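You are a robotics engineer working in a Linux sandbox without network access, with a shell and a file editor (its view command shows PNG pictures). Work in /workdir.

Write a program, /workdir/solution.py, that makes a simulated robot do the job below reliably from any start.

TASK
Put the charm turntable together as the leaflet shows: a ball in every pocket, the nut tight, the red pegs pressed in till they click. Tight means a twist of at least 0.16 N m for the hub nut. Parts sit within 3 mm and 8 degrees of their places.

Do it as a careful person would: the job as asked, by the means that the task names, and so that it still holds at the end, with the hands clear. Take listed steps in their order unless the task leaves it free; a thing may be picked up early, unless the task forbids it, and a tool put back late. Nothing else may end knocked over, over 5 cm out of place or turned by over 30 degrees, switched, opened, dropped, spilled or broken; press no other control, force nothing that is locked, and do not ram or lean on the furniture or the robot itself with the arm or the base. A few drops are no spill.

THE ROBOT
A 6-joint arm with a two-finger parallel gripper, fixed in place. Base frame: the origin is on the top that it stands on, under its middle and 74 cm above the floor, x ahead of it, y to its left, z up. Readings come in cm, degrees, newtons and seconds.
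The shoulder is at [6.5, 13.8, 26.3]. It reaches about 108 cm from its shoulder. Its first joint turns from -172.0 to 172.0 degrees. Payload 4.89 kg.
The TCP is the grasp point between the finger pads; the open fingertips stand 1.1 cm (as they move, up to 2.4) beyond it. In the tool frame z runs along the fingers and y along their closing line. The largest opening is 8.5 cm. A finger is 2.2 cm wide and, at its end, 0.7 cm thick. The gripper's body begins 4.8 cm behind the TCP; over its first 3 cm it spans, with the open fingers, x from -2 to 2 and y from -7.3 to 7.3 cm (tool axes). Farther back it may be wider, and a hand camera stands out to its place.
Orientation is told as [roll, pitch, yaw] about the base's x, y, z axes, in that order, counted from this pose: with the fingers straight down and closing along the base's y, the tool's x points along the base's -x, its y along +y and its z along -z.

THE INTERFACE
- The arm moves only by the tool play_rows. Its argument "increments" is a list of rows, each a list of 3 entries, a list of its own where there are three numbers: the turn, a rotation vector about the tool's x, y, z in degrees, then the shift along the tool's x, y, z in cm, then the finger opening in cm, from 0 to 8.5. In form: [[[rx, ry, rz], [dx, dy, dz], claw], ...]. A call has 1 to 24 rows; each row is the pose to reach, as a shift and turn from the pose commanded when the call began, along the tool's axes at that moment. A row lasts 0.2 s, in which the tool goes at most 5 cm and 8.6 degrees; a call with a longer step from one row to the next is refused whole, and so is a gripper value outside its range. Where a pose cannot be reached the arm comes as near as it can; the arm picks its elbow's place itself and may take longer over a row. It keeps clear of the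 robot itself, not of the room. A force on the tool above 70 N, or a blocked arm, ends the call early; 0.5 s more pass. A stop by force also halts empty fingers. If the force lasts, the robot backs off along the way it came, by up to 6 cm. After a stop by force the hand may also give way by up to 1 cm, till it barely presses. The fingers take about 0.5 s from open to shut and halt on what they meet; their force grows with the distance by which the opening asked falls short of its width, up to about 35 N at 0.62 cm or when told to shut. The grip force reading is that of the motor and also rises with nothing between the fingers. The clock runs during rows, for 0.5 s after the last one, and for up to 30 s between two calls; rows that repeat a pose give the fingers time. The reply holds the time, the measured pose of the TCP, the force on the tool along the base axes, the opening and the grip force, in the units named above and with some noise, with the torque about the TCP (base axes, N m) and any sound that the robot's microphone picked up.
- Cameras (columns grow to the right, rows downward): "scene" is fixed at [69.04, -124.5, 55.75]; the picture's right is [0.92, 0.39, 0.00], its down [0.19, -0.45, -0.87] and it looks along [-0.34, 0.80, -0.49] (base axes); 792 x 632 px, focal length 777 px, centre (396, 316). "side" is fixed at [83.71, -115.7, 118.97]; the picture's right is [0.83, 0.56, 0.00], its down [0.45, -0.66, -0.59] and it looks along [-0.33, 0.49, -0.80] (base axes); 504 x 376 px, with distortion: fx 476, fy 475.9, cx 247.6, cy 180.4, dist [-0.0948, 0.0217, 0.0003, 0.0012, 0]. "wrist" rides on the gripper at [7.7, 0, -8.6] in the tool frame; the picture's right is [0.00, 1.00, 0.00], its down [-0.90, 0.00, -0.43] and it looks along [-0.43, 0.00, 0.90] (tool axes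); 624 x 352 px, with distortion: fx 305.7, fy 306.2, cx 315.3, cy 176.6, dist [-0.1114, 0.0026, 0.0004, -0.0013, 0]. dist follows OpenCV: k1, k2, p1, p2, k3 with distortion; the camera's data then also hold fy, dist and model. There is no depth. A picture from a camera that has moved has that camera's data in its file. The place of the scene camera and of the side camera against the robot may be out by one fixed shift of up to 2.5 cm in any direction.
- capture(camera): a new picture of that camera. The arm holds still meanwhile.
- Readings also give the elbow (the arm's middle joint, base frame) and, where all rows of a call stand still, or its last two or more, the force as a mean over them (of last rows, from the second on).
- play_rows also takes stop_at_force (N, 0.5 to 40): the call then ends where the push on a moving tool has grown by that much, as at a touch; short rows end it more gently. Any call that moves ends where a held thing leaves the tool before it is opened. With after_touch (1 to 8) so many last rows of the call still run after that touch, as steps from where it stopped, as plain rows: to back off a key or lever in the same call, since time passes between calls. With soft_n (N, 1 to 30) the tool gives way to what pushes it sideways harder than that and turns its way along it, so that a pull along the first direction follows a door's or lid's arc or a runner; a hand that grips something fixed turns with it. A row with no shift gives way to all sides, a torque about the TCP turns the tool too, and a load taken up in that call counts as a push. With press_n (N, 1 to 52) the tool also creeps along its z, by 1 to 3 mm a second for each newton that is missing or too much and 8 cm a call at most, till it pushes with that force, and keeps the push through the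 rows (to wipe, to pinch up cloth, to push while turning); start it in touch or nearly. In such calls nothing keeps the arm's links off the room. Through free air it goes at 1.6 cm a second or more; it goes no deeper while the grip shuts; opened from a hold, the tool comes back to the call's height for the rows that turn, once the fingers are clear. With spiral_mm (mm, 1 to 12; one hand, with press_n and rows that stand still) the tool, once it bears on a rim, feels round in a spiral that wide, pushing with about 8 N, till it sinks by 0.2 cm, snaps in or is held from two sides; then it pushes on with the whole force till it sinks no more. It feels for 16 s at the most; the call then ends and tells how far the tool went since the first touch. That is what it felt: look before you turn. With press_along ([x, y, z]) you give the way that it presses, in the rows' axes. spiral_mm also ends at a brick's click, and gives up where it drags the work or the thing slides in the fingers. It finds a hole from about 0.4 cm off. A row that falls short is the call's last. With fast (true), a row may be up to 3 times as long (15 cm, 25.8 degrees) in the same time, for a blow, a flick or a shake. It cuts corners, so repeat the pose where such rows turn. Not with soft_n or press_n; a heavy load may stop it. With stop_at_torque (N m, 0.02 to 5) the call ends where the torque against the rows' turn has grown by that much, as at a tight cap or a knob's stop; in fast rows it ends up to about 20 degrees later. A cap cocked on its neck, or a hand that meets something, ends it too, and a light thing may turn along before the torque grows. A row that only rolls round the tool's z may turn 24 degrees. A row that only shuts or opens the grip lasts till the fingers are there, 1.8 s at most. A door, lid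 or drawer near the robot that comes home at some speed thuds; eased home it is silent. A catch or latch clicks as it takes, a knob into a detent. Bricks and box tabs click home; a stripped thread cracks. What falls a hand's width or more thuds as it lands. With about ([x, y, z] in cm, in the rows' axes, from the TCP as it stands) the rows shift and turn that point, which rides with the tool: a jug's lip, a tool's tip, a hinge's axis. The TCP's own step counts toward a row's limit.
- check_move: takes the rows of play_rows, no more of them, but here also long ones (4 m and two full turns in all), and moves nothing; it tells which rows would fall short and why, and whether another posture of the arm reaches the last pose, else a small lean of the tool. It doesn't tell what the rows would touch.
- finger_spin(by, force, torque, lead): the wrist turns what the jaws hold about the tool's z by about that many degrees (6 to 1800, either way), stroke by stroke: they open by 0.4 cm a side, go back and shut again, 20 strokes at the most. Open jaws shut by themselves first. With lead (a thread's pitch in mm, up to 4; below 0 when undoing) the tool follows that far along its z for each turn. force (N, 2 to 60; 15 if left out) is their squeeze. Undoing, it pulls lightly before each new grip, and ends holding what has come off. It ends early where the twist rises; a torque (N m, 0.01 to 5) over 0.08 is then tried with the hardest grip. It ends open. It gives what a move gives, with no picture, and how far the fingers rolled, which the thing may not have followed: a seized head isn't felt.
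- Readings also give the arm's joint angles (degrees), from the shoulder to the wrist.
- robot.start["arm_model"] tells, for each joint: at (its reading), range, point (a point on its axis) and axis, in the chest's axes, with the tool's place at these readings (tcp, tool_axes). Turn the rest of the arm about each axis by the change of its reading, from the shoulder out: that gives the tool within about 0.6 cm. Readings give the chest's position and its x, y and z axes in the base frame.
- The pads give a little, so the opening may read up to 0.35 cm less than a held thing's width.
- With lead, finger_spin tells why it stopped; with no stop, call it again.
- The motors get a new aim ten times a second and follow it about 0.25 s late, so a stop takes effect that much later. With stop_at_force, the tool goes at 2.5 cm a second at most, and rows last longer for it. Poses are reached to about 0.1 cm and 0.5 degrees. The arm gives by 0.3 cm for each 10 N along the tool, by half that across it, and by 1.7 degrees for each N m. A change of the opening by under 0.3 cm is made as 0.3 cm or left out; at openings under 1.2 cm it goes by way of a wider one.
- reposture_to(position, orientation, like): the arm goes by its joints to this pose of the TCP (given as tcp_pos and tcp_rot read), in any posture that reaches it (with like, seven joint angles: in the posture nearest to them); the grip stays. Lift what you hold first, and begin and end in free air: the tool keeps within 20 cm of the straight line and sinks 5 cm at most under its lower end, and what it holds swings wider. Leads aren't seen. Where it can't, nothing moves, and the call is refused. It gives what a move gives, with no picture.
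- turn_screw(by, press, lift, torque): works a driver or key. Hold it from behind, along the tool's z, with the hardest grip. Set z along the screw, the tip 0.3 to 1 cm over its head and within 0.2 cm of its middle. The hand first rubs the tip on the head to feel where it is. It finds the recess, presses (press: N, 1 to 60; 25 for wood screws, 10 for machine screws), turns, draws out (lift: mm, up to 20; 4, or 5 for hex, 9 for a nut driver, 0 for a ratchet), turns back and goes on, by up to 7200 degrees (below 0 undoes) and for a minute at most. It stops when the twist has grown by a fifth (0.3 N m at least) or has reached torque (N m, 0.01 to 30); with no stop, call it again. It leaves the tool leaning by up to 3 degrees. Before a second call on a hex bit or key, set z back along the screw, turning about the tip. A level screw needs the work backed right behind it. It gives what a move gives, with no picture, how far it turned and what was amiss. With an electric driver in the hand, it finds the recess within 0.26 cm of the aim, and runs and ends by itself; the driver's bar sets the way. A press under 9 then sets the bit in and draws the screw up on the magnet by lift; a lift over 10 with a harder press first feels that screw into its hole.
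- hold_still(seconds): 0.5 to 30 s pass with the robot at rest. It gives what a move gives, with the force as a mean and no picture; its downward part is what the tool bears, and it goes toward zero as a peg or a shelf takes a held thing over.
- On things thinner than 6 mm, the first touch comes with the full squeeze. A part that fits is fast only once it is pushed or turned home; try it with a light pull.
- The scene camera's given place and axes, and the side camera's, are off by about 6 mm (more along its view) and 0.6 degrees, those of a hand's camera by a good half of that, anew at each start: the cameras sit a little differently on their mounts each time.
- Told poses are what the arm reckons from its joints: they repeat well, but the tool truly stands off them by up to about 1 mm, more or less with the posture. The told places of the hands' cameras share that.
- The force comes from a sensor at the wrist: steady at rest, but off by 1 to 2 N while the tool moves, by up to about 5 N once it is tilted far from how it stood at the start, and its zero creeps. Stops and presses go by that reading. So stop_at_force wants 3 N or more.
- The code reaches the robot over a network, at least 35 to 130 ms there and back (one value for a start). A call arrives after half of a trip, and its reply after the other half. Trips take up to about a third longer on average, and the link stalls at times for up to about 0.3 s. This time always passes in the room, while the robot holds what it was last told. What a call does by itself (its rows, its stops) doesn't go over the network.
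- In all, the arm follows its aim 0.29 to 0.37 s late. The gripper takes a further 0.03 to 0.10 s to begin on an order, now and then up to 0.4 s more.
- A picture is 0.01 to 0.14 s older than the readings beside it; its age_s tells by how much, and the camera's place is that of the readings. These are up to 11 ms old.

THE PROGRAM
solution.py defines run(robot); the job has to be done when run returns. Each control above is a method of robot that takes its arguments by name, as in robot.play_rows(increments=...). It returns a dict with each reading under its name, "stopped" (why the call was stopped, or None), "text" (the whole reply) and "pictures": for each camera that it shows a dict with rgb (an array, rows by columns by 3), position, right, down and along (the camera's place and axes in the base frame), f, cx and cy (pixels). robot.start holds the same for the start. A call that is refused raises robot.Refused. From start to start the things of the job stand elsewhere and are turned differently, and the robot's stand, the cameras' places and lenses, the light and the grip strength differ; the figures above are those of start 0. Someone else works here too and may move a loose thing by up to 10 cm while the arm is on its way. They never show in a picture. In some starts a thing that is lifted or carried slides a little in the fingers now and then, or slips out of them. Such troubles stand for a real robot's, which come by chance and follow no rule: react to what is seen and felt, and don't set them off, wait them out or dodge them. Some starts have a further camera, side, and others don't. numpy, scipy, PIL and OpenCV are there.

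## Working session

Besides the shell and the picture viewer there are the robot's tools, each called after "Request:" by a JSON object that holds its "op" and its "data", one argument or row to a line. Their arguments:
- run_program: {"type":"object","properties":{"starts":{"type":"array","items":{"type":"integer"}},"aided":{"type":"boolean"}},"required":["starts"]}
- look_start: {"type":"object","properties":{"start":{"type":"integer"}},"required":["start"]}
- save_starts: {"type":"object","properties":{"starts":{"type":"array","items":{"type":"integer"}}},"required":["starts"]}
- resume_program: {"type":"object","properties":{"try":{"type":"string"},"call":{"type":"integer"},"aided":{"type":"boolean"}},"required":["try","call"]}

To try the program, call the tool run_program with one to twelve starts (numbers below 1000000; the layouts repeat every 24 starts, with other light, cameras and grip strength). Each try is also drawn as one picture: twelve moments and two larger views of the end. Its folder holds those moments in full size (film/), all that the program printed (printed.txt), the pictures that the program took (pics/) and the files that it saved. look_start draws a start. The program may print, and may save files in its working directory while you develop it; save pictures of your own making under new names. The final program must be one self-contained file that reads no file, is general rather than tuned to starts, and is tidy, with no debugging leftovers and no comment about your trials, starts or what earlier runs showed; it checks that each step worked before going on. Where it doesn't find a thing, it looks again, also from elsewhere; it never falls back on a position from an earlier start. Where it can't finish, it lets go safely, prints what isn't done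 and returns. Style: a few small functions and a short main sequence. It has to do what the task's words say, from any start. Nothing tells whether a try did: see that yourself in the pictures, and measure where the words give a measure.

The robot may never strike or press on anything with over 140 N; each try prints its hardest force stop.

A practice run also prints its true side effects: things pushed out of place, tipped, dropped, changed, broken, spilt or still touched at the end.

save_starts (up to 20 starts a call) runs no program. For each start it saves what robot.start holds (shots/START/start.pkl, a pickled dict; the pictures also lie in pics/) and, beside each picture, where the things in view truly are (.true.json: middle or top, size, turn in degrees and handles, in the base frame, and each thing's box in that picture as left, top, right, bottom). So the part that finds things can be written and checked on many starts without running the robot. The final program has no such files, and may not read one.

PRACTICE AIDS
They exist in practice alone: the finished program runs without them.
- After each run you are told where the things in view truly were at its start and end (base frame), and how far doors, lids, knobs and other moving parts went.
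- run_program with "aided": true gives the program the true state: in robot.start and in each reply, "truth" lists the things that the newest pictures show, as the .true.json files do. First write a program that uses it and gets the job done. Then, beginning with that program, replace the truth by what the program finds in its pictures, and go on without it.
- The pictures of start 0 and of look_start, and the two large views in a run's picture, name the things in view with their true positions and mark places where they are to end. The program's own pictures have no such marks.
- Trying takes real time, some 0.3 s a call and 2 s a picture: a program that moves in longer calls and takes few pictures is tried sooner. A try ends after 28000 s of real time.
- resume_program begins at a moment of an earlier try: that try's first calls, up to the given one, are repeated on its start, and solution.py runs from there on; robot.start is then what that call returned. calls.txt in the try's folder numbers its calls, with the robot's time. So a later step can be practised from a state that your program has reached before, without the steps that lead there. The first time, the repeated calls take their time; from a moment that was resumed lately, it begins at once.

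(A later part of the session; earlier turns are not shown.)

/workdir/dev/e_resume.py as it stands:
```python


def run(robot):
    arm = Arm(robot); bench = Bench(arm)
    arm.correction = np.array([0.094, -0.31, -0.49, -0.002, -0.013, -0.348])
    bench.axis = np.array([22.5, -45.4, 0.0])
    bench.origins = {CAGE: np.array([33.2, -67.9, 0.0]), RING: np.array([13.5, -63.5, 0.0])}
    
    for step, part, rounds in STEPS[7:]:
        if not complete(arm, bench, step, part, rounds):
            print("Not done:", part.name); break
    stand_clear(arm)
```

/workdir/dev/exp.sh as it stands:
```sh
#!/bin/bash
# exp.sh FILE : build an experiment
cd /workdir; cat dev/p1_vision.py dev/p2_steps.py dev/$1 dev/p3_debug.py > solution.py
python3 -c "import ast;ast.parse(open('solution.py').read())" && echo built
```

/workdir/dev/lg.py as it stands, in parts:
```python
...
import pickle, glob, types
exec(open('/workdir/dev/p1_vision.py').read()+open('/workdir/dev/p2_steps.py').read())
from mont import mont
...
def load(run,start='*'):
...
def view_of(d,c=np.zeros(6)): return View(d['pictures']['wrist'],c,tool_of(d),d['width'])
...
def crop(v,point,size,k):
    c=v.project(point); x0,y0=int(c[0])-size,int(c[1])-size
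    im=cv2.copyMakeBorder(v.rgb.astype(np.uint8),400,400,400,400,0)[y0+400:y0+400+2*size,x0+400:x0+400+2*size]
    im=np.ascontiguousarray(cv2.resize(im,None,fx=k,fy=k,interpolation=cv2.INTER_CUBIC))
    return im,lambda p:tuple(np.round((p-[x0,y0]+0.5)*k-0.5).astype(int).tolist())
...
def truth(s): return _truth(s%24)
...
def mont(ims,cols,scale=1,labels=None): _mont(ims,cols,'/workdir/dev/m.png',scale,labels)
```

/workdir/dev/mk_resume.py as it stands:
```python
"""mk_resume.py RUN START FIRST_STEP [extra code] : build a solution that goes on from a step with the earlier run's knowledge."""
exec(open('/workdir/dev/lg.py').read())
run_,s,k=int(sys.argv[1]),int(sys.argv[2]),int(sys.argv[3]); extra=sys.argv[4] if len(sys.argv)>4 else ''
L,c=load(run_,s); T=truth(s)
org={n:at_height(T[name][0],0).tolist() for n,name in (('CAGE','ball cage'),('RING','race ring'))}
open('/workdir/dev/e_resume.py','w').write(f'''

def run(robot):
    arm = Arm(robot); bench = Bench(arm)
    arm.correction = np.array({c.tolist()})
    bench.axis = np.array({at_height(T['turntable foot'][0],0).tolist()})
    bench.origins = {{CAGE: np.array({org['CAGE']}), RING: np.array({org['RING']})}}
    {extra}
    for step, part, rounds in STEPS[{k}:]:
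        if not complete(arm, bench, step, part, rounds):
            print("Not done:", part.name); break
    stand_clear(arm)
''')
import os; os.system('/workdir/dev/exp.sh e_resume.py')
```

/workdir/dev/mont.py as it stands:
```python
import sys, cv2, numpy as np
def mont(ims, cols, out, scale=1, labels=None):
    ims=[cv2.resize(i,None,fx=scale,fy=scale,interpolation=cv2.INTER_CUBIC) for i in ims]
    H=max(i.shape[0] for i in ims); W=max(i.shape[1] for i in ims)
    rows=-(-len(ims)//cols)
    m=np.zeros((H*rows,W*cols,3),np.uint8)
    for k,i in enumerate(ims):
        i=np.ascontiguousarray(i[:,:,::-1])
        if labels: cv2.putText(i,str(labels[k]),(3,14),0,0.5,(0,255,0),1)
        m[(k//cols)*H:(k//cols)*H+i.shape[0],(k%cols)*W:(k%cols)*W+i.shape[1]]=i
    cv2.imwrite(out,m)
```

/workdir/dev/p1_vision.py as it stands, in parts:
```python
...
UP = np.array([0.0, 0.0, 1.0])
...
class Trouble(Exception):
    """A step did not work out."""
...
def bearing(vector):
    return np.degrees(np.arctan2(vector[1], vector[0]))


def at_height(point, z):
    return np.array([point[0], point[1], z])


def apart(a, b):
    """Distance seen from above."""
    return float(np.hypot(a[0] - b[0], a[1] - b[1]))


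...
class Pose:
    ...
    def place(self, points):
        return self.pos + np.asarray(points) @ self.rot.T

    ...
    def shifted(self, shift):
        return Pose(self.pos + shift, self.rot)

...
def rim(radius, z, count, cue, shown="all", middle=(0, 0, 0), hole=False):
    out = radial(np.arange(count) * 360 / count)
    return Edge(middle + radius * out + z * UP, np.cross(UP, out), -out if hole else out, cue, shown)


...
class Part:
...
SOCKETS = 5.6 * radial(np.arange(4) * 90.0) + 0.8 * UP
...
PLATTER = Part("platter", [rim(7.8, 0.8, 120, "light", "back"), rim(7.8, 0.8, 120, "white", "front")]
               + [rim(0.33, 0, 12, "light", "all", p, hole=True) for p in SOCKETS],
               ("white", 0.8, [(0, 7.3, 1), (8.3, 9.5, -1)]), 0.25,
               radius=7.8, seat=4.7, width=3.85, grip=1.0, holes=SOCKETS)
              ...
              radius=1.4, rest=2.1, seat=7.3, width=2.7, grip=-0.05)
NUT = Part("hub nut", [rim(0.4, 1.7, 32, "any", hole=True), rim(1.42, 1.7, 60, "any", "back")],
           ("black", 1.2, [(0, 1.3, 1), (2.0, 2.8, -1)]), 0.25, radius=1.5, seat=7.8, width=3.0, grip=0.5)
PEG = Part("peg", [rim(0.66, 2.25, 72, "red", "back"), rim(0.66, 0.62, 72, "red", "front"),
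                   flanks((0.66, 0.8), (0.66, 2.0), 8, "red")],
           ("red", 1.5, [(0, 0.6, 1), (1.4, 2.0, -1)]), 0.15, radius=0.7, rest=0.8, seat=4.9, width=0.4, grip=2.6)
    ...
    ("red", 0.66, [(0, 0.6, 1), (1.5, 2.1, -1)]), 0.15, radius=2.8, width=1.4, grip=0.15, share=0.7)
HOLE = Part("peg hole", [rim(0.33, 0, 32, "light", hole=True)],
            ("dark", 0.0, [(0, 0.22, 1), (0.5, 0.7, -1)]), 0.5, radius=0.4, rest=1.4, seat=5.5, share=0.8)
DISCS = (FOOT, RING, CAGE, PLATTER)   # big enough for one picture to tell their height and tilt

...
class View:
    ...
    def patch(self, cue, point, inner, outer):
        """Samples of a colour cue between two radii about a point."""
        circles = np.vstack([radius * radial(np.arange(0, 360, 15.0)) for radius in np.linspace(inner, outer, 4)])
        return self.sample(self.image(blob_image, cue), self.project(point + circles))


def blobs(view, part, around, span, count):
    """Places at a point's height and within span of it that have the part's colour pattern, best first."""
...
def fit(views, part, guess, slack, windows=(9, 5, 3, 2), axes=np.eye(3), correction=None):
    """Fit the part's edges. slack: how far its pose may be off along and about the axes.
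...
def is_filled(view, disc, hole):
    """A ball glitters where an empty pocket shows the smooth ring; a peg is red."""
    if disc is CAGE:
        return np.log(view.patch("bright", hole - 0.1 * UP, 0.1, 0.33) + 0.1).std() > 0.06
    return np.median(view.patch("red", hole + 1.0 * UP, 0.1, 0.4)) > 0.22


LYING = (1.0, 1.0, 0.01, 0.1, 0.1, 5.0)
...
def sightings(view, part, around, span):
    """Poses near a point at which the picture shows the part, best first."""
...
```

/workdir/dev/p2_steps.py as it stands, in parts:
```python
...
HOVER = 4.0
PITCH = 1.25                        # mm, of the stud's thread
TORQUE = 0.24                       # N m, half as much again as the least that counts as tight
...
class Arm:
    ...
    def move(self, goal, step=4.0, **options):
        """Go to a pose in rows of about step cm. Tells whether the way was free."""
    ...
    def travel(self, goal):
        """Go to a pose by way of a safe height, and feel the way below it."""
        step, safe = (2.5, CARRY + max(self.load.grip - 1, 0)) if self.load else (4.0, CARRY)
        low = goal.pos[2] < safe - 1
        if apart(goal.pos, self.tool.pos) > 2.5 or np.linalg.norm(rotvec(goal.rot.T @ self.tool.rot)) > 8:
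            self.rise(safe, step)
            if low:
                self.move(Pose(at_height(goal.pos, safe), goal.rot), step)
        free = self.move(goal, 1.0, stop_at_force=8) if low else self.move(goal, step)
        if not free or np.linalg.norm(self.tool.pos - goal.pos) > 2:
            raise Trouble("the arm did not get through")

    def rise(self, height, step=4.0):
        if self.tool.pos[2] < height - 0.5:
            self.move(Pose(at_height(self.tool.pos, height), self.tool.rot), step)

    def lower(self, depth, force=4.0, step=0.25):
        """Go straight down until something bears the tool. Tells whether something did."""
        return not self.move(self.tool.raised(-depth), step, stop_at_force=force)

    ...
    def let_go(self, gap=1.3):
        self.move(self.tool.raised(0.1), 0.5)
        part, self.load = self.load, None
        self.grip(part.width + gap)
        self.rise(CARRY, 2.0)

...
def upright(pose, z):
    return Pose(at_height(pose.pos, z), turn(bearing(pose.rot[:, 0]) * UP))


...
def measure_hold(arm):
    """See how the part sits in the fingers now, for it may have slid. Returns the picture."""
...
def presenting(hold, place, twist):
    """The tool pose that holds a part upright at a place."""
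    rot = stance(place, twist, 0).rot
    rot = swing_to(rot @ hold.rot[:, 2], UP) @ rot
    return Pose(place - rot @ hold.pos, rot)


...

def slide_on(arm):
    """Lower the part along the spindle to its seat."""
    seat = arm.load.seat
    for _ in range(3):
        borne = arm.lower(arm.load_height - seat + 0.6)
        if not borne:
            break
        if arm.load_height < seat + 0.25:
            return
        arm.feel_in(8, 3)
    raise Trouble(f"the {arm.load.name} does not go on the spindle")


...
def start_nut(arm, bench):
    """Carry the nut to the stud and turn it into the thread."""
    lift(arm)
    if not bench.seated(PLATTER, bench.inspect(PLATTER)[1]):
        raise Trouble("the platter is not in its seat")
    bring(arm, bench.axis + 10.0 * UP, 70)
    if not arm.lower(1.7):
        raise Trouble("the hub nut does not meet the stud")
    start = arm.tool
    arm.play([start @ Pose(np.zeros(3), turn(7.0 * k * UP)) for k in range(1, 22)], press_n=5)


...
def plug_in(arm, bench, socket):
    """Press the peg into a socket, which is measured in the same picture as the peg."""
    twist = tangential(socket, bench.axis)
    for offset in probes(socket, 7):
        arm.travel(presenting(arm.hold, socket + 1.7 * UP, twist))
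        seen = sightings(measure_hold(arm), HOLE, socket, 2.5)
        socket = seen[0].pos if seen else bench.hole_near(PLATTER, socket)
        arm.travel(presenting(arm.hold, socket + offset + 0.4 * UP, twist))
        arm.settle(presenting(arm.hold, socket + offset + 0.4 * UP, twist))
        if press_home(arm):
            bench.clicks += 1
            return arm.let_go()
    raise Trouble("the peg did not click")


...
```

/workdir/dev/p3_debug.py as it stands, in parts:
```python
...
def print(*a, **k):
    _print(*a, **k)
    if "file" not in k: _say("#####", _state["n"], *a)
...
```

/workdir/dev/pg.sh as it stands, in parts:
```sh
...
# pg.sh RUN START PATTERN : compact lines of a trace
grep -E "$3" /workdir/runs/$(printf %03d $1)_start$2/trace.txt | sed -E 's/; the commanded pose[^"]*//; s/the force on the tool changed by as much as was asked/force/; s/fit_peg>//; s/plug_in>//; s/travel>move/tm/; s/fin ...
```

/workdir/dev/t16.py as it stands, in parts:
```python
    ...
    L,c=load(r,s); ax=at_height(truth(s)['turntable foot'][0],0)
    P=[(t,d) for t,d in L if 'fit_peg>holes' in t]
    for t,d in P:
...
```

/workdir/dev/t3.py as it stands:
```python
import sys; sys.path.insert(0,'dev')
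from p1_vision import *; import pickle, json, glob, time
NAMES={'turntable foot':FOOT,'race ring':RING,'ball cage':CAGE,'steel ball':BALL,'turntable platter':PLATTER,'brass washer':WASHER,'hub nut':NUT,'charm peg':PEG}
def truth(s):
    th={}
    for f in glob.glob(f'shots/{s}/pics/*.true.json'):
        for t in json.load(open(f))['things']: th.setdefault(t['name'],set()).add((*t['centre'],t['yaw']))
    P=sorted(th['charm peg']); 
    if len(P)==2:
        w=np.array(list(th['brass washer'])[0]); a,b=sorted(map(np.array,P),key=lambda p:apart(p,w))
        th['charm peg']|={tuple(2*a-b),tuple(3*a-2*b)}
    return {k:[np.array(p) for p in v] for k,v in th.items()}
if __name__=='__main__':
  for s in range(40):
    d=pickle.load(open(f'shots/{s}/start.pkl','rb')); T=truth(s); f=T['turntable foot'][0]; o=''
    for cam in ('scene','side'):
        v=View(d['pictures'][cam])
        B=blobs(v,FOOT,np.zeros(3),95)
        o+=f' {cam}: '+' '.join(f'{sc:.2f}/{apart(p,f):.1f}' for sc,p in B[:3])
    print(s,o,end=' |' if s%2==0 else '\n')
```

View /workdir/dev/m.png

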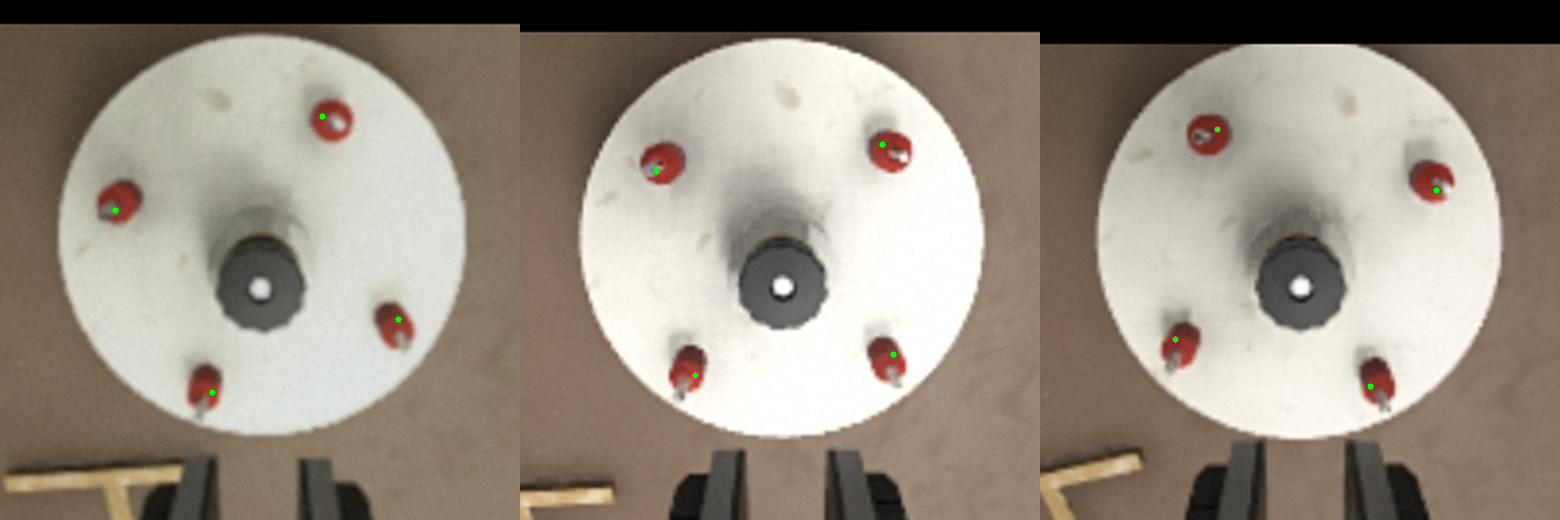

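```bash
cd /workdir && awk '/^34[0-9] /,/^367 /' runs/026_start14/trace.txt | sed -E 's/; the commanded pose[^"]*//; s/the force on the tool changed by as much as was asked/force/; s/fit_peg>//; s/plug_in>//; s/travel>move/tm/; s/find>follow_hints>close_look>/cl>/; s/stop_at_force/saf/; s/ T \[[^]]*\]//; s/ t [0-9.]+ / /; s/\(.TRUE., //' | cut -c1-170 | head -42; echo ...;  awk '/^430 /,/^490 /' runs/026_start14/trace.txt | sed -E 's/; the commanded pose[^"]*//; s/the force on the tool changed by as much as was asked/force/; s/fit_peg>//; s/plug_in>//; s/travel>move/tm/; s/find>follow_hints>close_look>/cl>/; s/stop_at_force/saf/; s/ T \[[^]]*\]//; s/ t [0-9.]+ / /; s/\(.TRUE., //' | cut -c1-170 | grep -v PIC
```

```text
340 holes>inspect>look>tm 2  [27.82, -49.76, 19.97] [0.3, -0.3, -80.5] F [-0.8, -0.6, 0.3] w 4.4 0.1 
341 PIC 81 holes>inspect>look
     inspect platter [ 27.41 -47.75   4.71] tilt 0.2 [[27.4, -47.8, 6.0], [4.7, 7.3], 0)]
     fit holes platter [ 27.4  -47.75   4.7 ] tilt 0.0 share 0.91 moved [-0. -0.  0.] [[27.4, -47.8, 6.0], [4.7, 7.3], 0)] 
     free 4
342 cl>look>tm 11  [27.0, -87.19, 14.9] [-0.3, -3.8, -79.9] F [-0.8, -0.5, 0.5] w 1.7 0.0 
343 PIC 82 cl>look
344 cl>look>tm 4  [34.94, -85.86, 15.02] [0.2, -3.8, -80.0] F [-1.5, -0.4, 0.3] w 1.7 0.2 
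345 cl>look>tm 7 {'saf': 8} [35.01, -85.87, 9.87] [-0.2, -4.4, -80.0] F [-0.7, -0.4, 1.1] w 1.7 0.0 
346 PIC 83 cl>look
     fit measure peg [ 34.86 -85.87   0.81] tilt 0.0 share 0.96 moved [ 0.   -0.   -0.01] [[34.9, -85.9, 2.9], [0.8, 5.0], 0)] 
     measure peg [ 34.87 -85.87   0.8 ] tilt 0.0 [[34.9, -85.9, 2.9], [0.8, 5.0], 0)]
347 take>grasp>tm 2 {'saf': 8} [34.84, -85.73, 9.88] [0.2, -3.8, -80.0] F [-0.9, -0.6, 0.6] w 1.7 0.0 
348 take>grasp>move 9 {'saf': 5} [34.84, -85.76, 5.94] [0.2, -3.8, -80.0] F [-0.7, -0.8, 0.7] w 1.7 0.1 
349 take>grasp>grip 3  [34.85, -85.76, 5.94] [-0.3, -3.9, -79.5] F [-0.7, -0.8, 0.5] w 0.41 29.3 
350 take>lift>move 6  [34.83, -85.8, 7.92] [-0.3, -3.9, -79.5] F [-0.9, -1.0, -0.1] w 0.41 29.8 
351 travel>rise>move 5  [34.8, -85.75, 16.61] [-0.3, -3.9, -79.5] F [-0.9, -0.7, 0.4] w 0.41 29.8 
352 tm 19  [31.66, -43.8, 16.53] [-0.1, -3.7, -111.2] F [-1.1, -1.0, 0.5] w 0.41 29.5 
353 tm 6 {'saf': 8} [31.6, -43.92, 12.36] [-0.1, -4.2, -110.8] F [-0.7, -0.5, 0.8] w 0.41 30.1 
354 PIC 84 measure_hold>look
     fit measure_hold peg [ 31.55 -44.05   7.22] tilt 0.4 share 0.94 moved [ 0.01 -0.   -0.  ] [[31.5, -44.1, 9.3], [7.2, 11.5], 0)] 
355 hole_near>holes>inspect>look>travel>rise>move 3  [31.61, -43.89, 16.63] [-0.1, -4.2, -110.9] F [-1.4, -0.4, 0.1] w 0.41 29.8 
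356 hole_near>holes>inspect>look>tm 6  [27.74, -49.78, 19.91] [0.2, 0.1, -80.7] F [-0.9, -0.5, 0.2] w 0.41 30.0 
357 PIC 85 hole_near>holes>inspect>look
     inspect platter [ 27.43 -47.74   4.71] tilt 0.5 [[27.4, -47.8, 6.0], [4.7, 7.3], 0)]
     fit holes platter [ 27.43 -47.75   4.71] tilt 0.1 share 0.90 moved [ 0.   -0.01  0.01] [[27.4, -47.8, 6.0], [4.7, 7.3], 0)] 
     free 4
358 tm 6  [31.51, -43.83, 16.59] [-0.2, -4.0, -110.9] F [-1.1, -0.8, 0.4] w 0.41 30.4 
359 tm 7 {'saf': 8} [31.54, -43.82, 11.05] [-0.5, -3.7, -110.9] F [-1.2, -0.4, 0.7] w 0.41 29.9 
360 press_home>lower>move 13 {'saf': 4} [31.58, -43.87, 10.7] [-0.5, -3.6, -110.9] F [-1.1, -0.3, 1.9] w 0.41 29.2 ["stopped in row 8: force"]
361 press_home>move 5  [31.59, -43.84, 10.62] [-0.5, -3.7, -110.9] F [-0.9, -0.2, 6.6] w 0.41 29.8 
362 press_home>move 5  [31.59, -43.85, 10.51] [-0.4, -3.8, -110.9] F [-0.8, -0.2, 10.9] w 0.41 30.3 
363 press_home>move 5  [31.61, -43.85, 10.46] [-0.4, -3.9, -110.9] F [-0.9, 0.6, 17.7] w 0.41 30.2 
364 press_home>move 5  [31.64, -43.91, 10.32] [-0.4, -3.9, -110.9] F [-1.0, 0.7, 20.6] w 0.41 29.9 
365 press_home>move 5  [31.65, -43.91, 10.15] [-0.3, -4.1, -110.9] F [-1.2, -0.3, 25.1] w 0.41 29.7 
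366 press_home>move 5  [31.68, -43.89, 9.88] [-0.2, -4.0, -110.9] F [1.9, 2.0, 25.1] w 0.41 29.8 ['heard: snap']
367 press_home>move 7  [31.56, -43.75, 9.94] [-0.5, -3.6, -110.8] F [-1.4, -1.3, 2.3] w 0.41 30.0 
...
430 cl>look>tm 10  [38.17, -83.27, 14.89] [0.0, 0.0, -82.7] F [-0.5, -0.2, 0.6] w 1.66 0.1 
432 cl>look>tm 4  [30.2, -84.42, 14.99] [0.1, -0.1, -82.7] F [-0.2, -0.6, 0.5] w 1.66 0.0 
433 cl>look>tm 7 {'saf': 8} [30.28, -84.36, 9.83] [0.1, -0.1, -82.7] F [-0.8, -0.8, 0.7] w 1.66 0.0 
     fit measure peg [ 30.16 -84.28   0.79] tilt 0.1 share 0.89 moved [ 0.    0.01 -0.  ] [[23.5, -51.7, 7.0], [4.9, 9.1], 1)] 
     measure peg [ 30.16 -84.28   0.8 ] tilt 0.0 [[23.5, -51.7, 7.0], [4.9, 9.1], 1)]
435 take>grasp>tm 2 {'saf': 8} [30.13, -84.22, 9.85] [-0.1, 0.4, -82.7] F [-0.5, -1.1, 0.5] w 1.66 0.1 
436 take>grasp>move 10 {'saf': 5} [30.18, -84.31, 5.79] [0.1, 0.0, -83.2] F [-0.9, -0.6, 0.8] w 1.66 0.0 
437 take>grasp>grip 3  [30.18, -84.32, 5.81] [0.1, 0.0, -83.2] F [-0.8, -0.6, 1.1] w 0.41 29.9 
438 take>lift>move 6  [30.18, -84.31, 7.82] [0.1, 0.0, -83.2] F [-0.4, -0.7, -0.2] w 0.41 30.2 
439 travel>rise>move 5  [30.18, -84.31, 16.57] [0.1, 0.0, -83.2] F [-0.9, -0.9, 0.0] w 0.41 30.2 
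440 tm 19  [31.57, -44.11, 16.59] [0.1, -0.3, -113.4] F [-1.0, -0.9, 0.5] w 0.41 30.3 
441 tm 6 {'saf': 8} [31.66, -44.12, 14.06] [0.2, 0.1, -113.7] F [-1.1, -0.9, 2.8] w 0.41 29.8 ["stopped in row 5: force"]
##### 441 peg: the arm did not get through
442 recover>put_back>travel>rise>move 3  [31.65, -44.11, 16.55] [0.1, 0.2, -113.7] F [-0.5, -0.6, 0.3] w 0.41 30.2 
443 recover>put_back>tm 19  [30.14, -84.31, 16.6] [0.3, 0.0, -83.4] F [-0.3, 0.0, 0.3] w 0.41 30.0 
444 recover>put_back>tm 10 {'saf': 8} [30.21, -84.3, 7.82] [0.0, -0.1, -83.0] F [-0.7, -0.5, 0.9] w 0.41 29.7 
445 recover>put_back>move 2  [30.21, -84.3, 7.83] [0.0, -0.1, -83.0] F [-0.7, -0.4, 0.7] w 0.41 30.1 
446 recover>put_back>lower>move 10 {'saf': 6} [30.18, -84.36, 5.8] [0.0, -0.1, -83.0] F [-0.7, -0.8, 0.8] w 0.41 30.1 
447 recover>put_back>let_go>move 2  [30.18, -84.37, 5.81] [0.0, -0.1, -83.0] F [-0.7, -0.8, 0.9] w 0.41 30.0 
448 recover>put_back>let_go>grip 3  [30.18, -84.39, 5.89] [0.0, -0.1, -83.0] F [-0.7, -0.5, 0.8] w 1.66 0.1 
449 recover>put_back>let_go>rise>move 6  [30.19, -84.37, 14.97] [0.0, -0.1, -83.0] F [-0.8, -0.9, -0.1] w 1.66 0.0 
450 recover>measure_axis>find_turntable>rise>move 5  [30.14, -84.37, 30.0] [0.0, -0.1, -83.0] F [-0.5, -1.0, 0.0] w 1.66 0.0 
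451 recover>measure_axis>find_turntable>look>tm 11  [27.63, -47.86, 30.11] [0.2, 0.2, -80.6] F [-0.5, -0.9, 0.9] w 1.66 0.2 
453 recover>measure_axis>look>tm 14  [27.55, -47.82, 19.74] [-0.2, 0.0, -170.6] F [-0.7, -0.7, 0.8] w 1.66 0.0 
455 recover>measure_axis>look>tm 23  [27.49, -47.77, 19.65] [-0.4, -0.2, -18.5] F [-0.8, -0.6, 0.5] w 1.66 0.0 
456 recover>measure_axis>look>tm 5  [27.48, -47.7, 19.75] [0.1, 0.2, 9.6] F [-0.4, -0.9, 0.1] w 1.66 0.1 
     fit measure_axis platter [ 27.49 -47.75   4.73] tilt 0.0 share 0.73 moved [-0.03  0.    0.03] [[27.5, -47.8, 6.0], [4.7, 7.3], 0)] 
458 holes>inspect>look>tm 14  [27.82, -49.74, 20.04] [0.0, 0.3, -80.6] F [-0.8, -0.3, 0.3] w 1.66 0.0 
     inspect platter [ 27.48 -47.73   4.72] tilt 0.6 [[27.5, -47.8, 6.0], [4.7, 7.3], 0)]
     fit holes platter [ 27.49 -47.74   4.71] tilt 0.1 share 0.74 moved [ 0.01 -0.01  0.01] [[27.5, -47.8, 6.0], [4.7, 7.3], 0)] 
     free 1
460 cl>look>tm 11  [26.87, -87.11, 15.05] [0.1, -4.0, -79.9] F [-0.9, -0.2, 0.1] w 1.66 0.0 
462 cl>look>tm 4  [34.83, -85.83, 15.0] [0.1, -4.0, -79.9] F [-0.8, -0.7, 0.3] w 1.66 0.1 
463 cl>look>tm 7 {'saf': 8} [34.83, -85.72, 9.91] [-0.4, -4.1, -80.3] F [-1.0, -0.6, 0.4] w 1.66 0.1 
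     fit measure peg [ 30.16 -84.37   0.76] tilt 0.1 share 0.91 moved [ 0.   -0.01  0.  ] [[23.5, -51.7, 7.0], [4.9, 9.1], 1)] 
     measure peg [ 30.17 -84.35   0.8 ] tilt 0.0 [[23.5, -51.7, 7.0], [4.9, 9.1], 1)]
465 cl>look>travel>rise>move 3  [34.84, -85.74, 14.99] [-0.2, -4.1, -80.2] F [-0.7, -0.9, 0.1] w 1.66 0.1 
466 cl>look>tm 3  [38.07, -83.34, 15.05] [0.1, 0.0, -82.5] F [-0.9, -0.7, 0.1] w 1.66 0.1 
468 cl>look>tm 4  [30.13, -84.31, 14.95] [-0.1, -0.1, -83.0] F [-0.9, -0.5, 0.3] w 1.66 0.0 
469 cl>look>tm 7 {'saf': 8} [30.21, -84.37, 9.89] [-0.1, -0.1, -83.0] F [-0.4, -0.3, 0.5] w 1.66 0.2 
     fit measure peg [ 30.18 -84.39   0.7 ] tilt 0.1 share 0.95 moved [0. 0. 0.] [[23.5, -51.7, 7.0], [4.9, 9.1], 1)] 
     measure peg [ 30.17 -84.35   0.8 ] tilt 0.0 [[23.5, -51.7, 7.0], [4.9, 9.1], 1)]
471 take>grasp>tm 2 {'saf': 8} [30.2, -84.37, 9.82] [0.2, 0.0, -82.6] F [-0.7, -0.6, 0.6] w 1.66 0.0 
472 take>grasp>move 9 {'saf': 5} [30.17, -84.35, 5.82] [0.2, 0.0, -82.6] F [-0.9, -0.9, 0.8] w 1.66 0.1 
473 take>grasp>grip 3  [30.18, -84.35, 5.82] [0.2, 0.0, -82.6] F [-1.1, -0.7, 1.1] w 0.41 30.1 
474 take>lift>move 6  [30.16, -84.33, 7.83] [0.2, 0.0, -82.6] F [-0.8, -0.8, 0.1] w 0.41 29.9 
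475 travel>rise>move 5  [30.17, -84.34, 16.64] [0.2, 0.0, -82.6] F [-1.1, -0.5, 0.1] w 0.41 30.2 
476 tm 15  [31.56, -51.75, 16.63] [-0.2, 0.0, -71.3] F [-1.0, -0.6, 0.5] w 0.41 29.9 
477 tm 6 {'saf': 8} [31.32, -51.78, 12.24] [0.3, 0.1, -70.9] F [-0.9, -0.6, 0.4] w 0.41 29.6 
     fit measure_hold peg [ 31.36 -51.76   7.22] tilt 0.1 share 0.77 moved [0.02 0.   0.  ] [[23.5, -51.7, 7.0], [4.9, 9.1], 1)] 
479 hole_near>holes>inspect>look>travel>rise>move 3  [31.32, -51.77, 16.6] [0.3, 0.1, -70.9] F [-0.7, -0.6, 0.0] w 0.41 29.7 
480 hole_near>holes>inspect>look>tm 4  [27.82, -49.75, 19.96] [-0.1, 0.3, -80.3] F [-0.4, -0.8, -0.1] w 0.41 29.6 
     inspect platter [ 27.47 -47.69   4.63] tilt 1.8 [[27.5, -47.7, 6.0], [4.7, 7.3], 0)]
     fit holes platter [ 27.48 -47.73   4.7 ] tilt 0.0 share 0.74 moved [ 0.01 -0.04  0.  ] [[27.5, -47.7, 6.0], [4.7, 7.3], 0)] 
     free 2
482 tm 4  [31.16, -51.97, 16.6] [0.2, -0.4, -71.1] F [-1.1, -0.2, 0.0] w 0.41 29.6 
483 tm 7 {'saf': 8} [31.14, -51.96, 10.94] [0.2, 0.2, -71.1] F [-0.7, -0.6, 0.5] w 0.41 30.4 
484 press_home>lower>move 13 {'saf': 4} [31.15, -51.95, 10.51] [0.2, 0.2, -71.1] F [-1.1, -0.7, 1.7] w 0.41 29.9 ["stopped in row 9: force"]
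485 press_home>move 5  [31.14, -51.94, 10.46] [0.2, 0.1, -71.1] F [-0.8, -0.7, 7.3] w 0.41 30.2 
486 press_home>move 5  [31.12, -52.04, 10.44] [0.2, 0.0, -71.1] F [-1.0, -0.7, 12.4] w 0.41 29.8 
487 press_home>move 5  [31.14, -52.1, 10.43] [0.0, 0.0, -71.1] F [-2.1, 0.3, 21.7] w 0.41 30.0 
488 press_home>move 6  [31.16, -51.91, 10.49] [0.2, 0.1, -71.1] F [-0.6, -1.3, 1.7] w 0.41 30.3 
489 tm 3 {'saf': 8} [31.1, -51.99, 12.14] [0.2, 0.2, -71.1] F [-0.4, -0.5, -0.4] w 0.41 30.5 
```

```bash
cd /workdir && cat > dev/t17.py <<'E'
exec(open('/workdir/dev/lg.py').read())
ims=[];lab=[]
for r,s in ((26,14),(26,0),(26,9)):
    L,c=load(r,s); ax=at_height(truth(s)['turntable foot'][0],0)
    n=0
    for t,d in L:
        if 'plug_in>measure_hold' not in t: continue
        v=view_of(d,c); tip=v.tool.pos+v.tool.rot[:,2]*2.43; so=at_height(tip,5.5)
        B=blobs(v,HOLE,so,2.5,5)
        R=[(round(sc,2),fit([v],HOLE,Pose(p),LYING,(9,5,3,2))) for sc,p in B]
        print(s,t[:4],[(sc,(p.pos-so)[:2].round(2).tolist(),round(sh,2)) for sc,(p,sh) in R], len(sightings(v,HOLE,so,2.5)))
        if (s==14 and t[:3] in('354','478','490','381','411','597')) or (s!=14 and n<3):
            im,f=crop(v,so+1.2*UP,45,4); ims.append(im); lab.append(f'{s} {t[:3]}'); n+=1
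mont(ims,4,1,lab)
E
python3 dev/t17.py
```

```text
14 354  [(np.float64(2.03), [-0.0, 0.15], np.float64(0.62)), (np.float64(1.0), [-0.58, -0.88], np.float64(0.31))] 0
14 385  [(np.float64(1.24), [0.1, -0.88], np.float64(0.36)), (np.float64(1.05), [-0.09, 0.06], np.float64(0.91))] 1
14 412  [(np.float64(2.02), [0.03, 0.21], np.float64(0.66)), (np.float64(0.85), [-0.67, -0.99], np.float64(0.34))] 0
14 478  [(np.float64(1.74), [0.1, 0.05], np.float64(0.66)), (np.float64(1.08), [0.18, -0.84], np.float64(0.33))] 0
14 490  [(np.float64(1.83), [0.31, 0.34], np.float64(0.75)), (np.float64(1.15), [0.13, -0.68], np.float64(0.29))] 0
14 503  [(np.float64(1.86), [0.19, 0.33], np.float64(0.91)), (np.float64(1.13), [0.1, -0.66], np.float64(0.29))] 1
14 514  [(np.float64(1.8), [-0.06, 0.03], np.float64(0.75)), (np.float64(0.9), [0.48, -0.55], np.float64(0.39))] 0
14 526  [(np.float64(1.86), [-0.05, 0.09], np.float64(0.59)), (np.float64(1.01), [0.05, -0.69], np.float64(0.34)), (np.float64(0.99), [0.47, -0.55], np.float64(0.36))] 0
14 539  [(np.float64(1.73), [0.19, 0.36], np.float64(0.94)), (np.float64(1.12), [0.1, -0.65], np.float64(0.28))] 1
14 547  [(np.float64(1.62), [-0.09, -0.03], np.float64(0.62)), (np.float64(0.89), [0.51, -0.59], np.float64(0.39)), (np.float64(0.83), [0.02, -0.79], np.float64(0.37))] 0
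14 597  [(np.float64(2.1), [0.01, -0.05], np.float64(0.69)), (np.float64(1.16), [0.16, -0.92], np.float64(0.36))] 0
0 372  [(np.float64(1.56), [-0.03, -0.08], np.float64(0.59)), (np.float64(1.06), [0.06, -1.02], np.float64(0.28))] 0
0 405  [(np.float64(1.31), [-0.05, -0.05], np.float64(0.53)), (np.float64(1.02), [0.7, -0.73], np.float64(0.28))] 0
0 439  [(np.float64(1.59), [-0.11, 0.0], np.float64(0.53)), (np.float64(0.98), [-0.09, -1.06], np.float64(0.31))] 0
0 468  [(np.float64(1.82), [-0.07, -0.11], np.float64(0.47)), (np.float64(1.04), [0.78, -0.64], np.float64(0.33))] 0
0 485  [(np.float64(1.68), [-0.03, -0.27], np.float64(0.47)), (np.float64(0.92), [0.85, -0.37], np.float64(0.28))] 0
9 365  [(np.float64(1.96), [0.04, 0.09], np.float64(0.91)), (np.float64(1.14), [-0.42, -0.85], np.float64(0.36))] 1
9 392  [(np.float64(1.47), [-0.04, 0.04], np.float64(0.78)), (np.float64(1.17), [0.16, -0.95], np.float64(0.37))] 0
9 423  [(np.float64(1.9), [0.1, -0.04], np.float64(0.66)), (np.float64(1.06), [-0.28, -0.89], np.float64(0.28))] 0
9 455  [(np.float64(2.13), [0.04, 0.05], np.float64(0.91)), (np.float64(1.07), [0.43, -0.73], np.float64(0.34))] 1
```

View /workdir/dev/m.png

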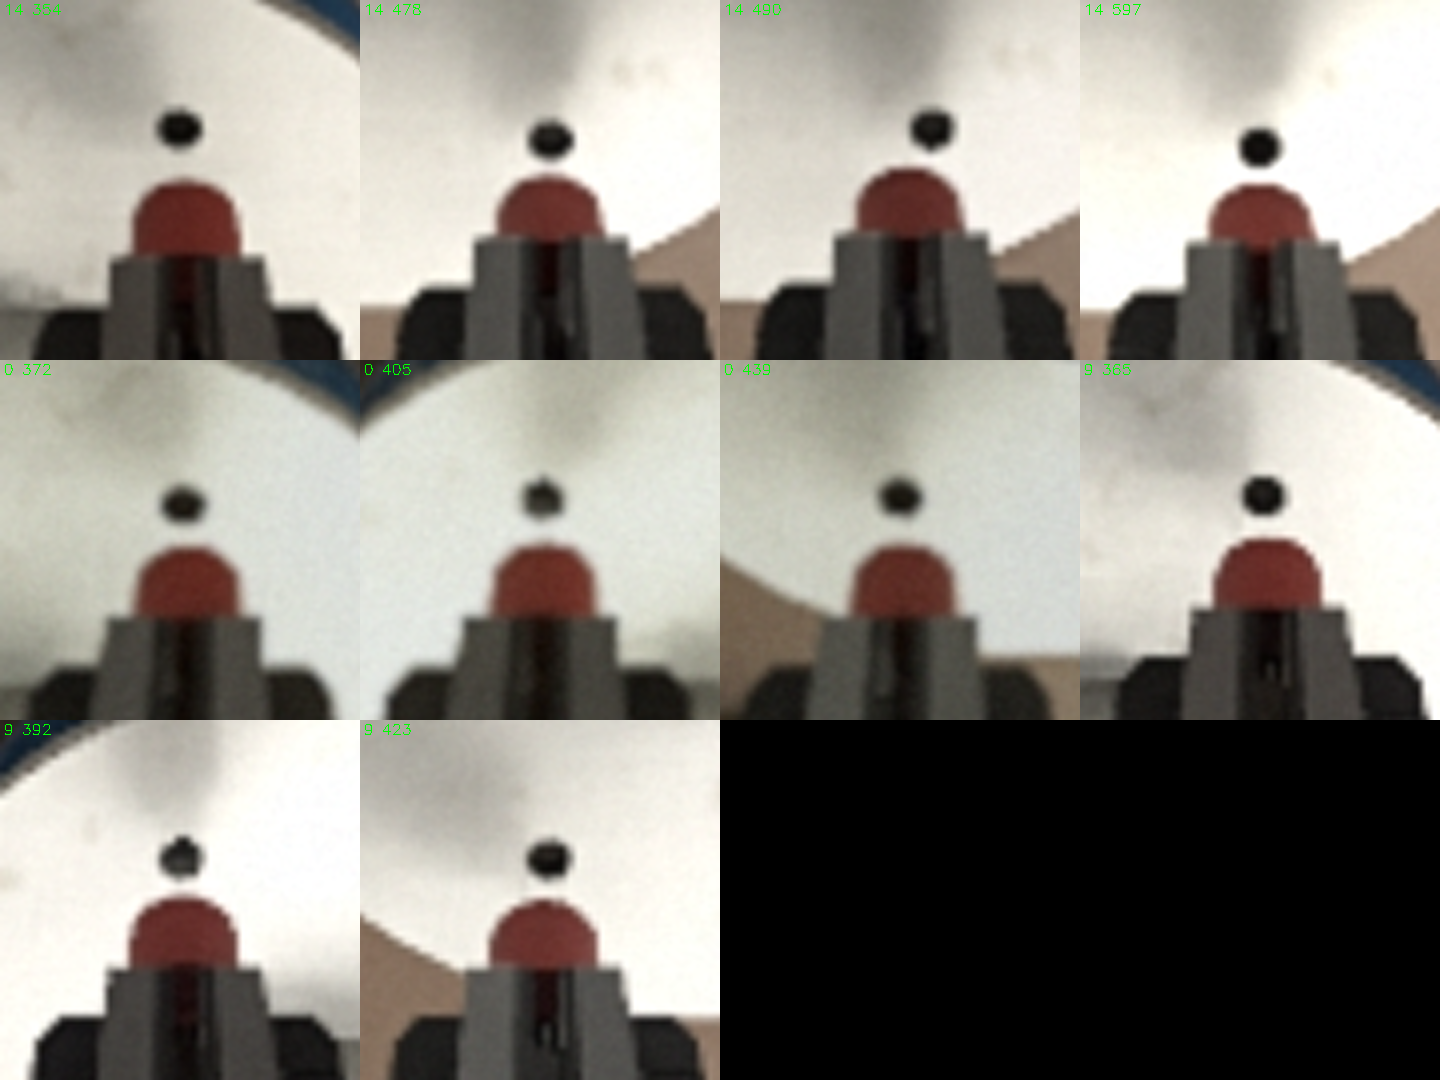

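```bash
cd /workdir && cat > dev/t18.py <<'E'
exec(open('/workdir/dev/lg.py').read())
S=[];Bk=[]
for r,s in ((26,14),(26,0),(26,9)):
    L,c=load(r,s)
    for t,d in L:
        if 'plug_in>measure_hold' in t:
            v=view_of(d,c); tip=v.tool.pos+v.tool.rot[:,2]*2.43; S.append((v,at_height(tip,5.5)))
    P=[(t,d) for t,d in L if 'fit_peg>find' in t and 'close_look' in t]
    pg=truth(s)['charm peg'][0]
    for t,d in P[4:8]:
        Bk.append((view_of(d,c),at_height(pg,1.4)))
for rad in (0.25,0.27,0.29,0.31,0.33):
    HOLE.edges=[rim(rad,0,32,'light',hole=True)]; HOLE.share=0.0
    sh=[]
    for v,so in S:
        R=sorted([fit([v],HOLE,Pose(p),LYING,(9,5,3,2))[1] for sc,p in blobs(v,HOLE,so,2.5,5)])[::-1]; sh.append(R[:2])
    print(rad,'platter best',np.percentile([x[0] for x in sh],[0,10,50]).round(2),'second',np.max([x[1] for x in sh]).round(2), end='  ')
    print('block',[np.round(sorted([fit([v],HOLE,Pose(p),LYING,(9,5,3,2))[1] for sc,p in blobs(v,HOLE,so,13,5)])[::-1][:3],2).tolist() for v,so in Bk[::2]])
E
python3 dev/t18.py; sed -n 1,30p dev/t3.py
```

```text
0.25 platter best [0.5  0.53 0.69] second 0.38  block [[0.5, 0.47, 0.44], [0.75, 0.56, 0.56], [0.81, 0.59, 0.56], [0.5, 0.47, 0.44], [0.72, 0.47, 0.41], [0.72, 0.59, 0.53]]
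0.27 platter best [0.81 0.87 1.  ] second 0.36  block [[0.47, 0.47, 0.44], [0.81, 0.69, 0.62], [0.94, 0.72, 0.59], [0.59, 0.56, 0.5], [0.66, 0.5, 0.47], [0.81, 0.68, 0.56]]
0.29 platter best [0.94 1.   1.  ] second 0.38  block [[0.62, 0.44, 0.44], [0.94, 0.78, 0.75], [1.0, 0.91, 0.47], [1.0, 0.91, 0.78], [0.56, 0.53, 0.53], [1.0, 0.88, 0.64]]
0.31 platter best [0.72 0.91 1.  ] second 0.36  block [[1.0, 0.44, 0.44], [1.0, 1.0, 0.94], [1.0, 1.0, 0.41], [1.0, 1.0, 1.0], [0.81, 0.59, 0.47], [1.0, 0.94, 0.56]]
0.33 platter best [0.47 0.52 0.66] second 0.39  block [[1.0, 0.38, 0.38], [1.0, 1.0, 1.0], [1.0, 1.0, 0.44], [1.0, 1.0, 1.0], [1.0, 0.62, 0.47], [1.0, 1.0, 0.56]]
import sys; sys.path.insert(0,'dev')
from p1_vision import *; import pickle, json, glob, time
NAMES={'turntable foot':FOOT,'race ring':RING,'ball cage':CAGE,'steel ball':BALL,'turntable platter':PLATTER,'brass washer':WASHER,'hub nut':NUT,'charm peg':PEG}
def truth(s):
    th={}
    for f in glob.glob(f'shots/{s}/pics/*.true.json'):
        for t in json.load(open(f))['things']: th.setdefault(t['name'],set()).add((*t['centre'],t['yaw']))
    P=sorted(th['charm peg']); 
    if len(P)==2:
        w=np.array(list(th['brass washer'])[0]); a,b=sorted(map(np.array,P),key=lambda p:apart(p,w))
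        th['charm peg']|={tuple(2*a-b),tuple(3*a-2*b)}
    return {k:[np.array(p) for p in v] for k,v in th.items()}
if __name__=='__main__':
  for s in range(40):
    d=pickle.load(open(f'shots/{s}/start.pkl','rb')); T=truth(s); f=T['turntable foot'][0]; o=''
    for cam in ('scene','side'):
        v=View(d['pictures'][cam])
        B=blobs(v,FOOT,np.zeros(3),95)
        o+=f' {cam}: '+' '.join(f'{sc:.2f}/{apart(p,f):.1f}' for sc,p in B[:3])
    print(s,o,end=' |' if s%2==0 else '\n')
```

```bash
cd /workdir && python3 - <<'E'
p='dev/p1_vision.py'; s=open(p).read()
s=s.replace('[rim(0.33, 0, 12, "light", "all", p, hole=True) for p in SOCKETS]','[rim(0.29, 0, 16, "light", "all", p, hole=True) for p in SOCKETS]')
s=s.replace('[rim(0.4, 1.7, 32, "any", hole=True), rim(1.42, 1.7, 60, "any", "back")]','[rim(0.4, 1.62, 32, "any", hole=True), rim(1.46, 1.5, 60, "any", "back")]')
s=s.replace('''HOLE = Part("peg hole", [rim(0.33, 0, 32, "light", hole=True)],
            ("dark", 0.0, [(0, 0.22, 1), (0.5, 0.7, -1)]), 0.5, radius=0.4, rest=1.4, seat=5.5, share=0.8)
''','''SOCKET = Part("socket", [rim(0.29, 0, 32, "light", hole=True)],
              ("dark", 0.0, [(0, 0.22, 1), (0.5, 0.7, -1)]), 0.5, radius=0.3, share=0.65)
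HOLE = Part("hole in the peg block", [rim(0.32, 0, 32, "light", hole=True)], SOCKET.blob, 0.5,
            radius=0.3, rest=1.4, share=0.8)
''')
s=s.replace('''return np.median(view.patch("red", hole + 1.0 * UP, 0.1, 0.4)) > 0.22''','''return np.percentile(view.patch("red", hole + 1.0 * UP, 0.2, 0.6), 75) > 0.2''')
open(p,'w').write(s)
p='dev/p2_steps.py'; s=open(p).read()
s=s.replace('sightings(measure_hold(arm), HOLE, socket, 2.5)','sightings(measure_hold(arm), SOCKET, socket, 2.5)')
s=s.replace('''def slide_on(arm):
    """Lower the part along the spindle to its seat."""
    seat = arm.load.seat
    for _ in range(3):''','''def slide_on(arm, seat):
    """Lower the part along the spindle until it rests at a height."""
    for _ in range(3):''')
s=s.replace("    slide_on(arm)\n    arm.let_go()","    slide_on(arm, part.seat)\n    arm.let_go()")
s=s.replace('''    if not arm.lower(1.7):
        raise Trouble("the hub nut does not meet the stud")
''','''    slide_on(arm, THREAD)
''')
s=s.replace('''PITCH = 1.25 ''','''THREAD = 8.55                       # height of the nut where its thread meets the stud's
PITCH = 1.25 ''')
open(p,'w').write(s)
E
cat > dev/t16.py <<'E'
exec(open('/workdir/dev/lg.py').read())
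for r,s in ((26,0),(26,9),(26,14)):
    L,c=load(r,s); ax=at_height(truth(s)['turntable foot'][0],0)
    P=[(t,d) for t,d in L if 'holes>inspect' in t and 'fit_peg' in t]
    for t,d in P[:12]:
        v=view_of(d,c); pose=sightings(v,PLATTER,ax+4.7*UP,3)[0]; pose,sh=fit([v],PLATTER,upright(pose,4.7),LYING,(3,2))
        H=pose.place(SOCKETS)
        print(s,t[:4],[round(float(np.percentile(v.patch('red',h+UP,0.2,0.6),75)),2) for h in H],round(bearing(pose.rot[:,0]),1),round(sh,2),[round(apart(h,q[0].pos),2) for h in H if (q:=sightings(v,SOCKET,h,1.5))])
E
python3 dev/t16.py
```

```text
0 359  [0.1, 0.1, 0.1, 0.1] 71.7 0.97 [0.02, 0.02, 0.07, 0.05]
0 375  [0.1, 0.1, 0.1, 0.1] 71.7 0.93 [0.01, 0.01, 0.07, 0.05]
0 392  [0.4, 0.1, 0.1, 0.1] 70.9 0.89 [0.02, 0.06, 0.03]
0 408  [0.39, 0.1, 0.1, 0.1] 71.0 0.9 [0.02, 0.03, 0.03]
0 426  [0.4, 0.41, 0.1, 0.1] 72.6 0.82 [0.05, 0.04]
0 442  [0.4, 0.42, 0.1, 0.1] 72.6 0.76 [0.05, 0.09]
0 455  [0.39, 0.41, 0.39, 0.1] 74.1 0.75 [0.03]
0 471  [0.4, 0.41, 0.39, 0.1] 74.3 0.71 [1.1, 0.1]
0 488  [0.42, 0.42, 0.4, 0.1] 75.3 0.72 [0.09]
0 501  [0.38, 0.35, 0.38, 0.37] 77.6 0.74 [1.17]
9 352  [0.1, 0.1, 0.1, 0.1] 51.2 0.96 [0.02, 0.01, 0.04, 0.07]
9 379  [0.42, 0.1, 0.1, 0.1] 50.0 0.9 [0.01, 0.01, 0.05]
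9 395  [0.42, 0.1, 0.1, 0.1] 49.9 0.89 [0.02, 0.0, 0.05]
9 410  [0.42, 0.44, 0.1, 0.1] 51.0 0.83 [0.02, 0.02]
9 426  [0.42, 0.44, 0.1, 0.1] 51.0 0.82 [0.02, 0.01]
9 442  [0.43, 0.45, 0.42, 0.1] 51.1 0.74 [1.04, 0.03]
9 469  [0.43, 0.42, 0.4, 0.4] 59.6 0.73 [1.06]
14 341  [0.1, 0.1, 0.1, 0.1] 43.2 0.98 [0.03, 0.03, 0.01, 0.05]
14 357  [0.1, 0.1, 0.1, 0.1] 43.2 0.99 [0.02, 0.01, 0.01, 0.02]
14 372  [0.43, 0.1, 0.1, 0.1] 44.0 0.91 [0.01, 0.02, 0.05]
14 399  [0.44, 0.43, 0.1, 0.1] 43.4 0.83 [0.03, 0.03]
14 415  [0.44, 0.43, 0.1, 0.1] 43.5 0.8 [0.02, 0.04]
14 429  [0.44, 0.44, 0.43, 0.1] 44.8 0.71 [0.03]
14 459  [0.44, 0.42, 0.44, 0.1] 44.6 0.76 [0.76, 0.02]
14 481  [0.43, 0.42, 0.44, 0.1] 44.5 0.71 [0.02]
14 493  [0.38, 0.41, 0.42, 0.1] 41.7 0.68 [0.35, 1.33, 0.37]
14 517  [0.44, 0.42, 0.44, 0.1] 44.6 0.72 [0.76, 0.0]
14 529  [0.43, 0.43, 0.44, 0.1] 45.5 0.75 [0.77, 0.04]
14 550  [0.44, 0.43, 0.43, 0.1] 45.1 0.72 [0.05]
```

```bash
cd /workdir && grep -n -m3 "fit_peg" runs/026_start9/trace.txt | cut -c1-100; cat > dev/drop_pegs.txt <<'E'
bench.hints[PEG] = [at_height(p, 0.8) for p in PEGS]
    inner, fractions = plug_in, list(FRACTIONS)
    def dropping(arm, bench, socket):
        f = fractions.pop(0) if fractions else None
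        if f is None: return inner(arm, bench, socket)
        arm.rise(16.6)
        goal = presenting(arm.hold, at_height(arm.tool.pos + f * (socket - arm.tool.pos), 11.6), 0)
        arm.move(Pose(at_height(goal.pos, 16.6), goal.rot), 2.5); arm.opening = 1.7
        arm.move(arm.tool.shifted(np.array([0, 1.5, 0])), 1.0)
    globals()['plug_in'] = dropping
E
cat > dev/mk_drop.py <<'E'
import sys,subprocess
sys.path.insert(0,'/workdir/dev'); from t3 import truth
r,s,fr=sys.argv[1:4]
P=[p[:3].tolist() for p in truth(int(s)%24)['charm peg']]
code=open('/workdir/dev/drop_pegs.txt').read().replace('PEGS',str(P)).replace('FRACTIONS',fr)
subprocess.run(['python3','/workdir/dev/mk_resume.py',r,s,'7',code])
E
python3 dev/mk_drop.py 26 9 "[0.4,None,0.0]"
```

```text
442:351 fit_peg>holes>inspect>look>travel>move 2  t 762.7 [26.53, -49.05, 19.94] [0.0, 0.0, -81.8] F
443:352 PIC 85 fit_peg>holes>inspect>look
447:353 fit_peg>find>follow_hints>close_look>look>travel>move 10  t 767.8 [23.42, -82.67, 15.07] [0.
built
```

Request:
{"op": "resume_program", "data": {
  "try": "runs/026_start9",
  "call": 350,
  "aided": true
}}

```text
start 9: the program ran to its end; ended at 1224 s after 268 calls; force stops 0; side effects: none; picture: runs/027_start9/film.png
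truly, at the start (base frame, cm): turntable foot middle [26.3, -47.1, 4.6], turned 98.0 degrees; race ring middle [13.9, -67.8, 1.2], turned 102.0 degrees; ball cage middle [34.4, -67.2, 0.8], turned 83.0 degrees; steel ball middle [39.6, -28.7, 1.9], turned 79.0 degrees; steel ball middle [40.5, -24.6, 1.9], turned 79.0 degrees; steel ball middle [41.3, -20.5, 1.9], turned 79.0 degrees; steel ball middle [42.1, -16.4, 1.9], turned 79.0 degrees; steel ball middle [35.5, -27.9, 1.9], turned 79.0 degrees; steel ball middle [36.3, -23.8, 1.9], turned 79.0 degrees; steel ball middle [37.1, -19.7, 1.9], turned 79.0 degrees; steel ball middle [38.0, -15.6, 1.9], turned 79.0 degrees; turntable platter middle [21.6, -25.7, 1.3], turned 92.0 degrees; brass washer middle [10.1, -79.9, 2.3], turned 87.0 degrees; hub nut middle [40.6, -47.8, 0.9], turned 55.0 degrees; charm peg middle [31.6, -81.2, 2.9], turned 87.0 degrees; charm peg middle [26.6, -80.9, 2.9], turned 87.0 degrees
truly, at the end (base frame, cm): turntable foot middle [26.3, -47.0, 4.6], turned 98.0 degrees; race ring middle [26.2, -47.1, 2.9], turned 114.0 degrees; ball cage middle [26.3, -47.1, 3.9], turned 77.0 degrees; steel ball middle [25.3, -51.3, 3.9], turned 51.0 degrees; steel ball middle [24.0, -43.3, 3.9], turned 50.0 degrees; steel ball middle [22.5, -49.4, 3.9], turned 6.0 degrees; steel ball middle [30.6, -48.1, 3.9], turned 98.0 degrees; steel ball middle [22.0, -46.0, 3.9], turned 109.0 degrees; steel ball middle [27.3, -42.8, 3.9], turned 57.0 degrees; steel ball middle [30.0, -44.8, 3.9], turned 10.0 degrees; steel ball middle [28.6, -50.8, 3.9], turned 44.0 degrees; turntable platter middle [26.3, -47.0, 6.0], turned 97.0 degrees; brass washer middle [26.3, -47.0, 7.5], turned 104.0 degrees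; hub nut middle [26.3, -47.0, 8.7], turned -144.0 degrees; charm peg middle [22.9, -51.5, 7.0], turned 66.0 degrees; charm peg middle [21.9, -43.5, 7.0], turned 108.0 degrees
peg: the peg is not in the fingers
peg: the peg is not in the fingers
peg: the peg is not in the fingers
```

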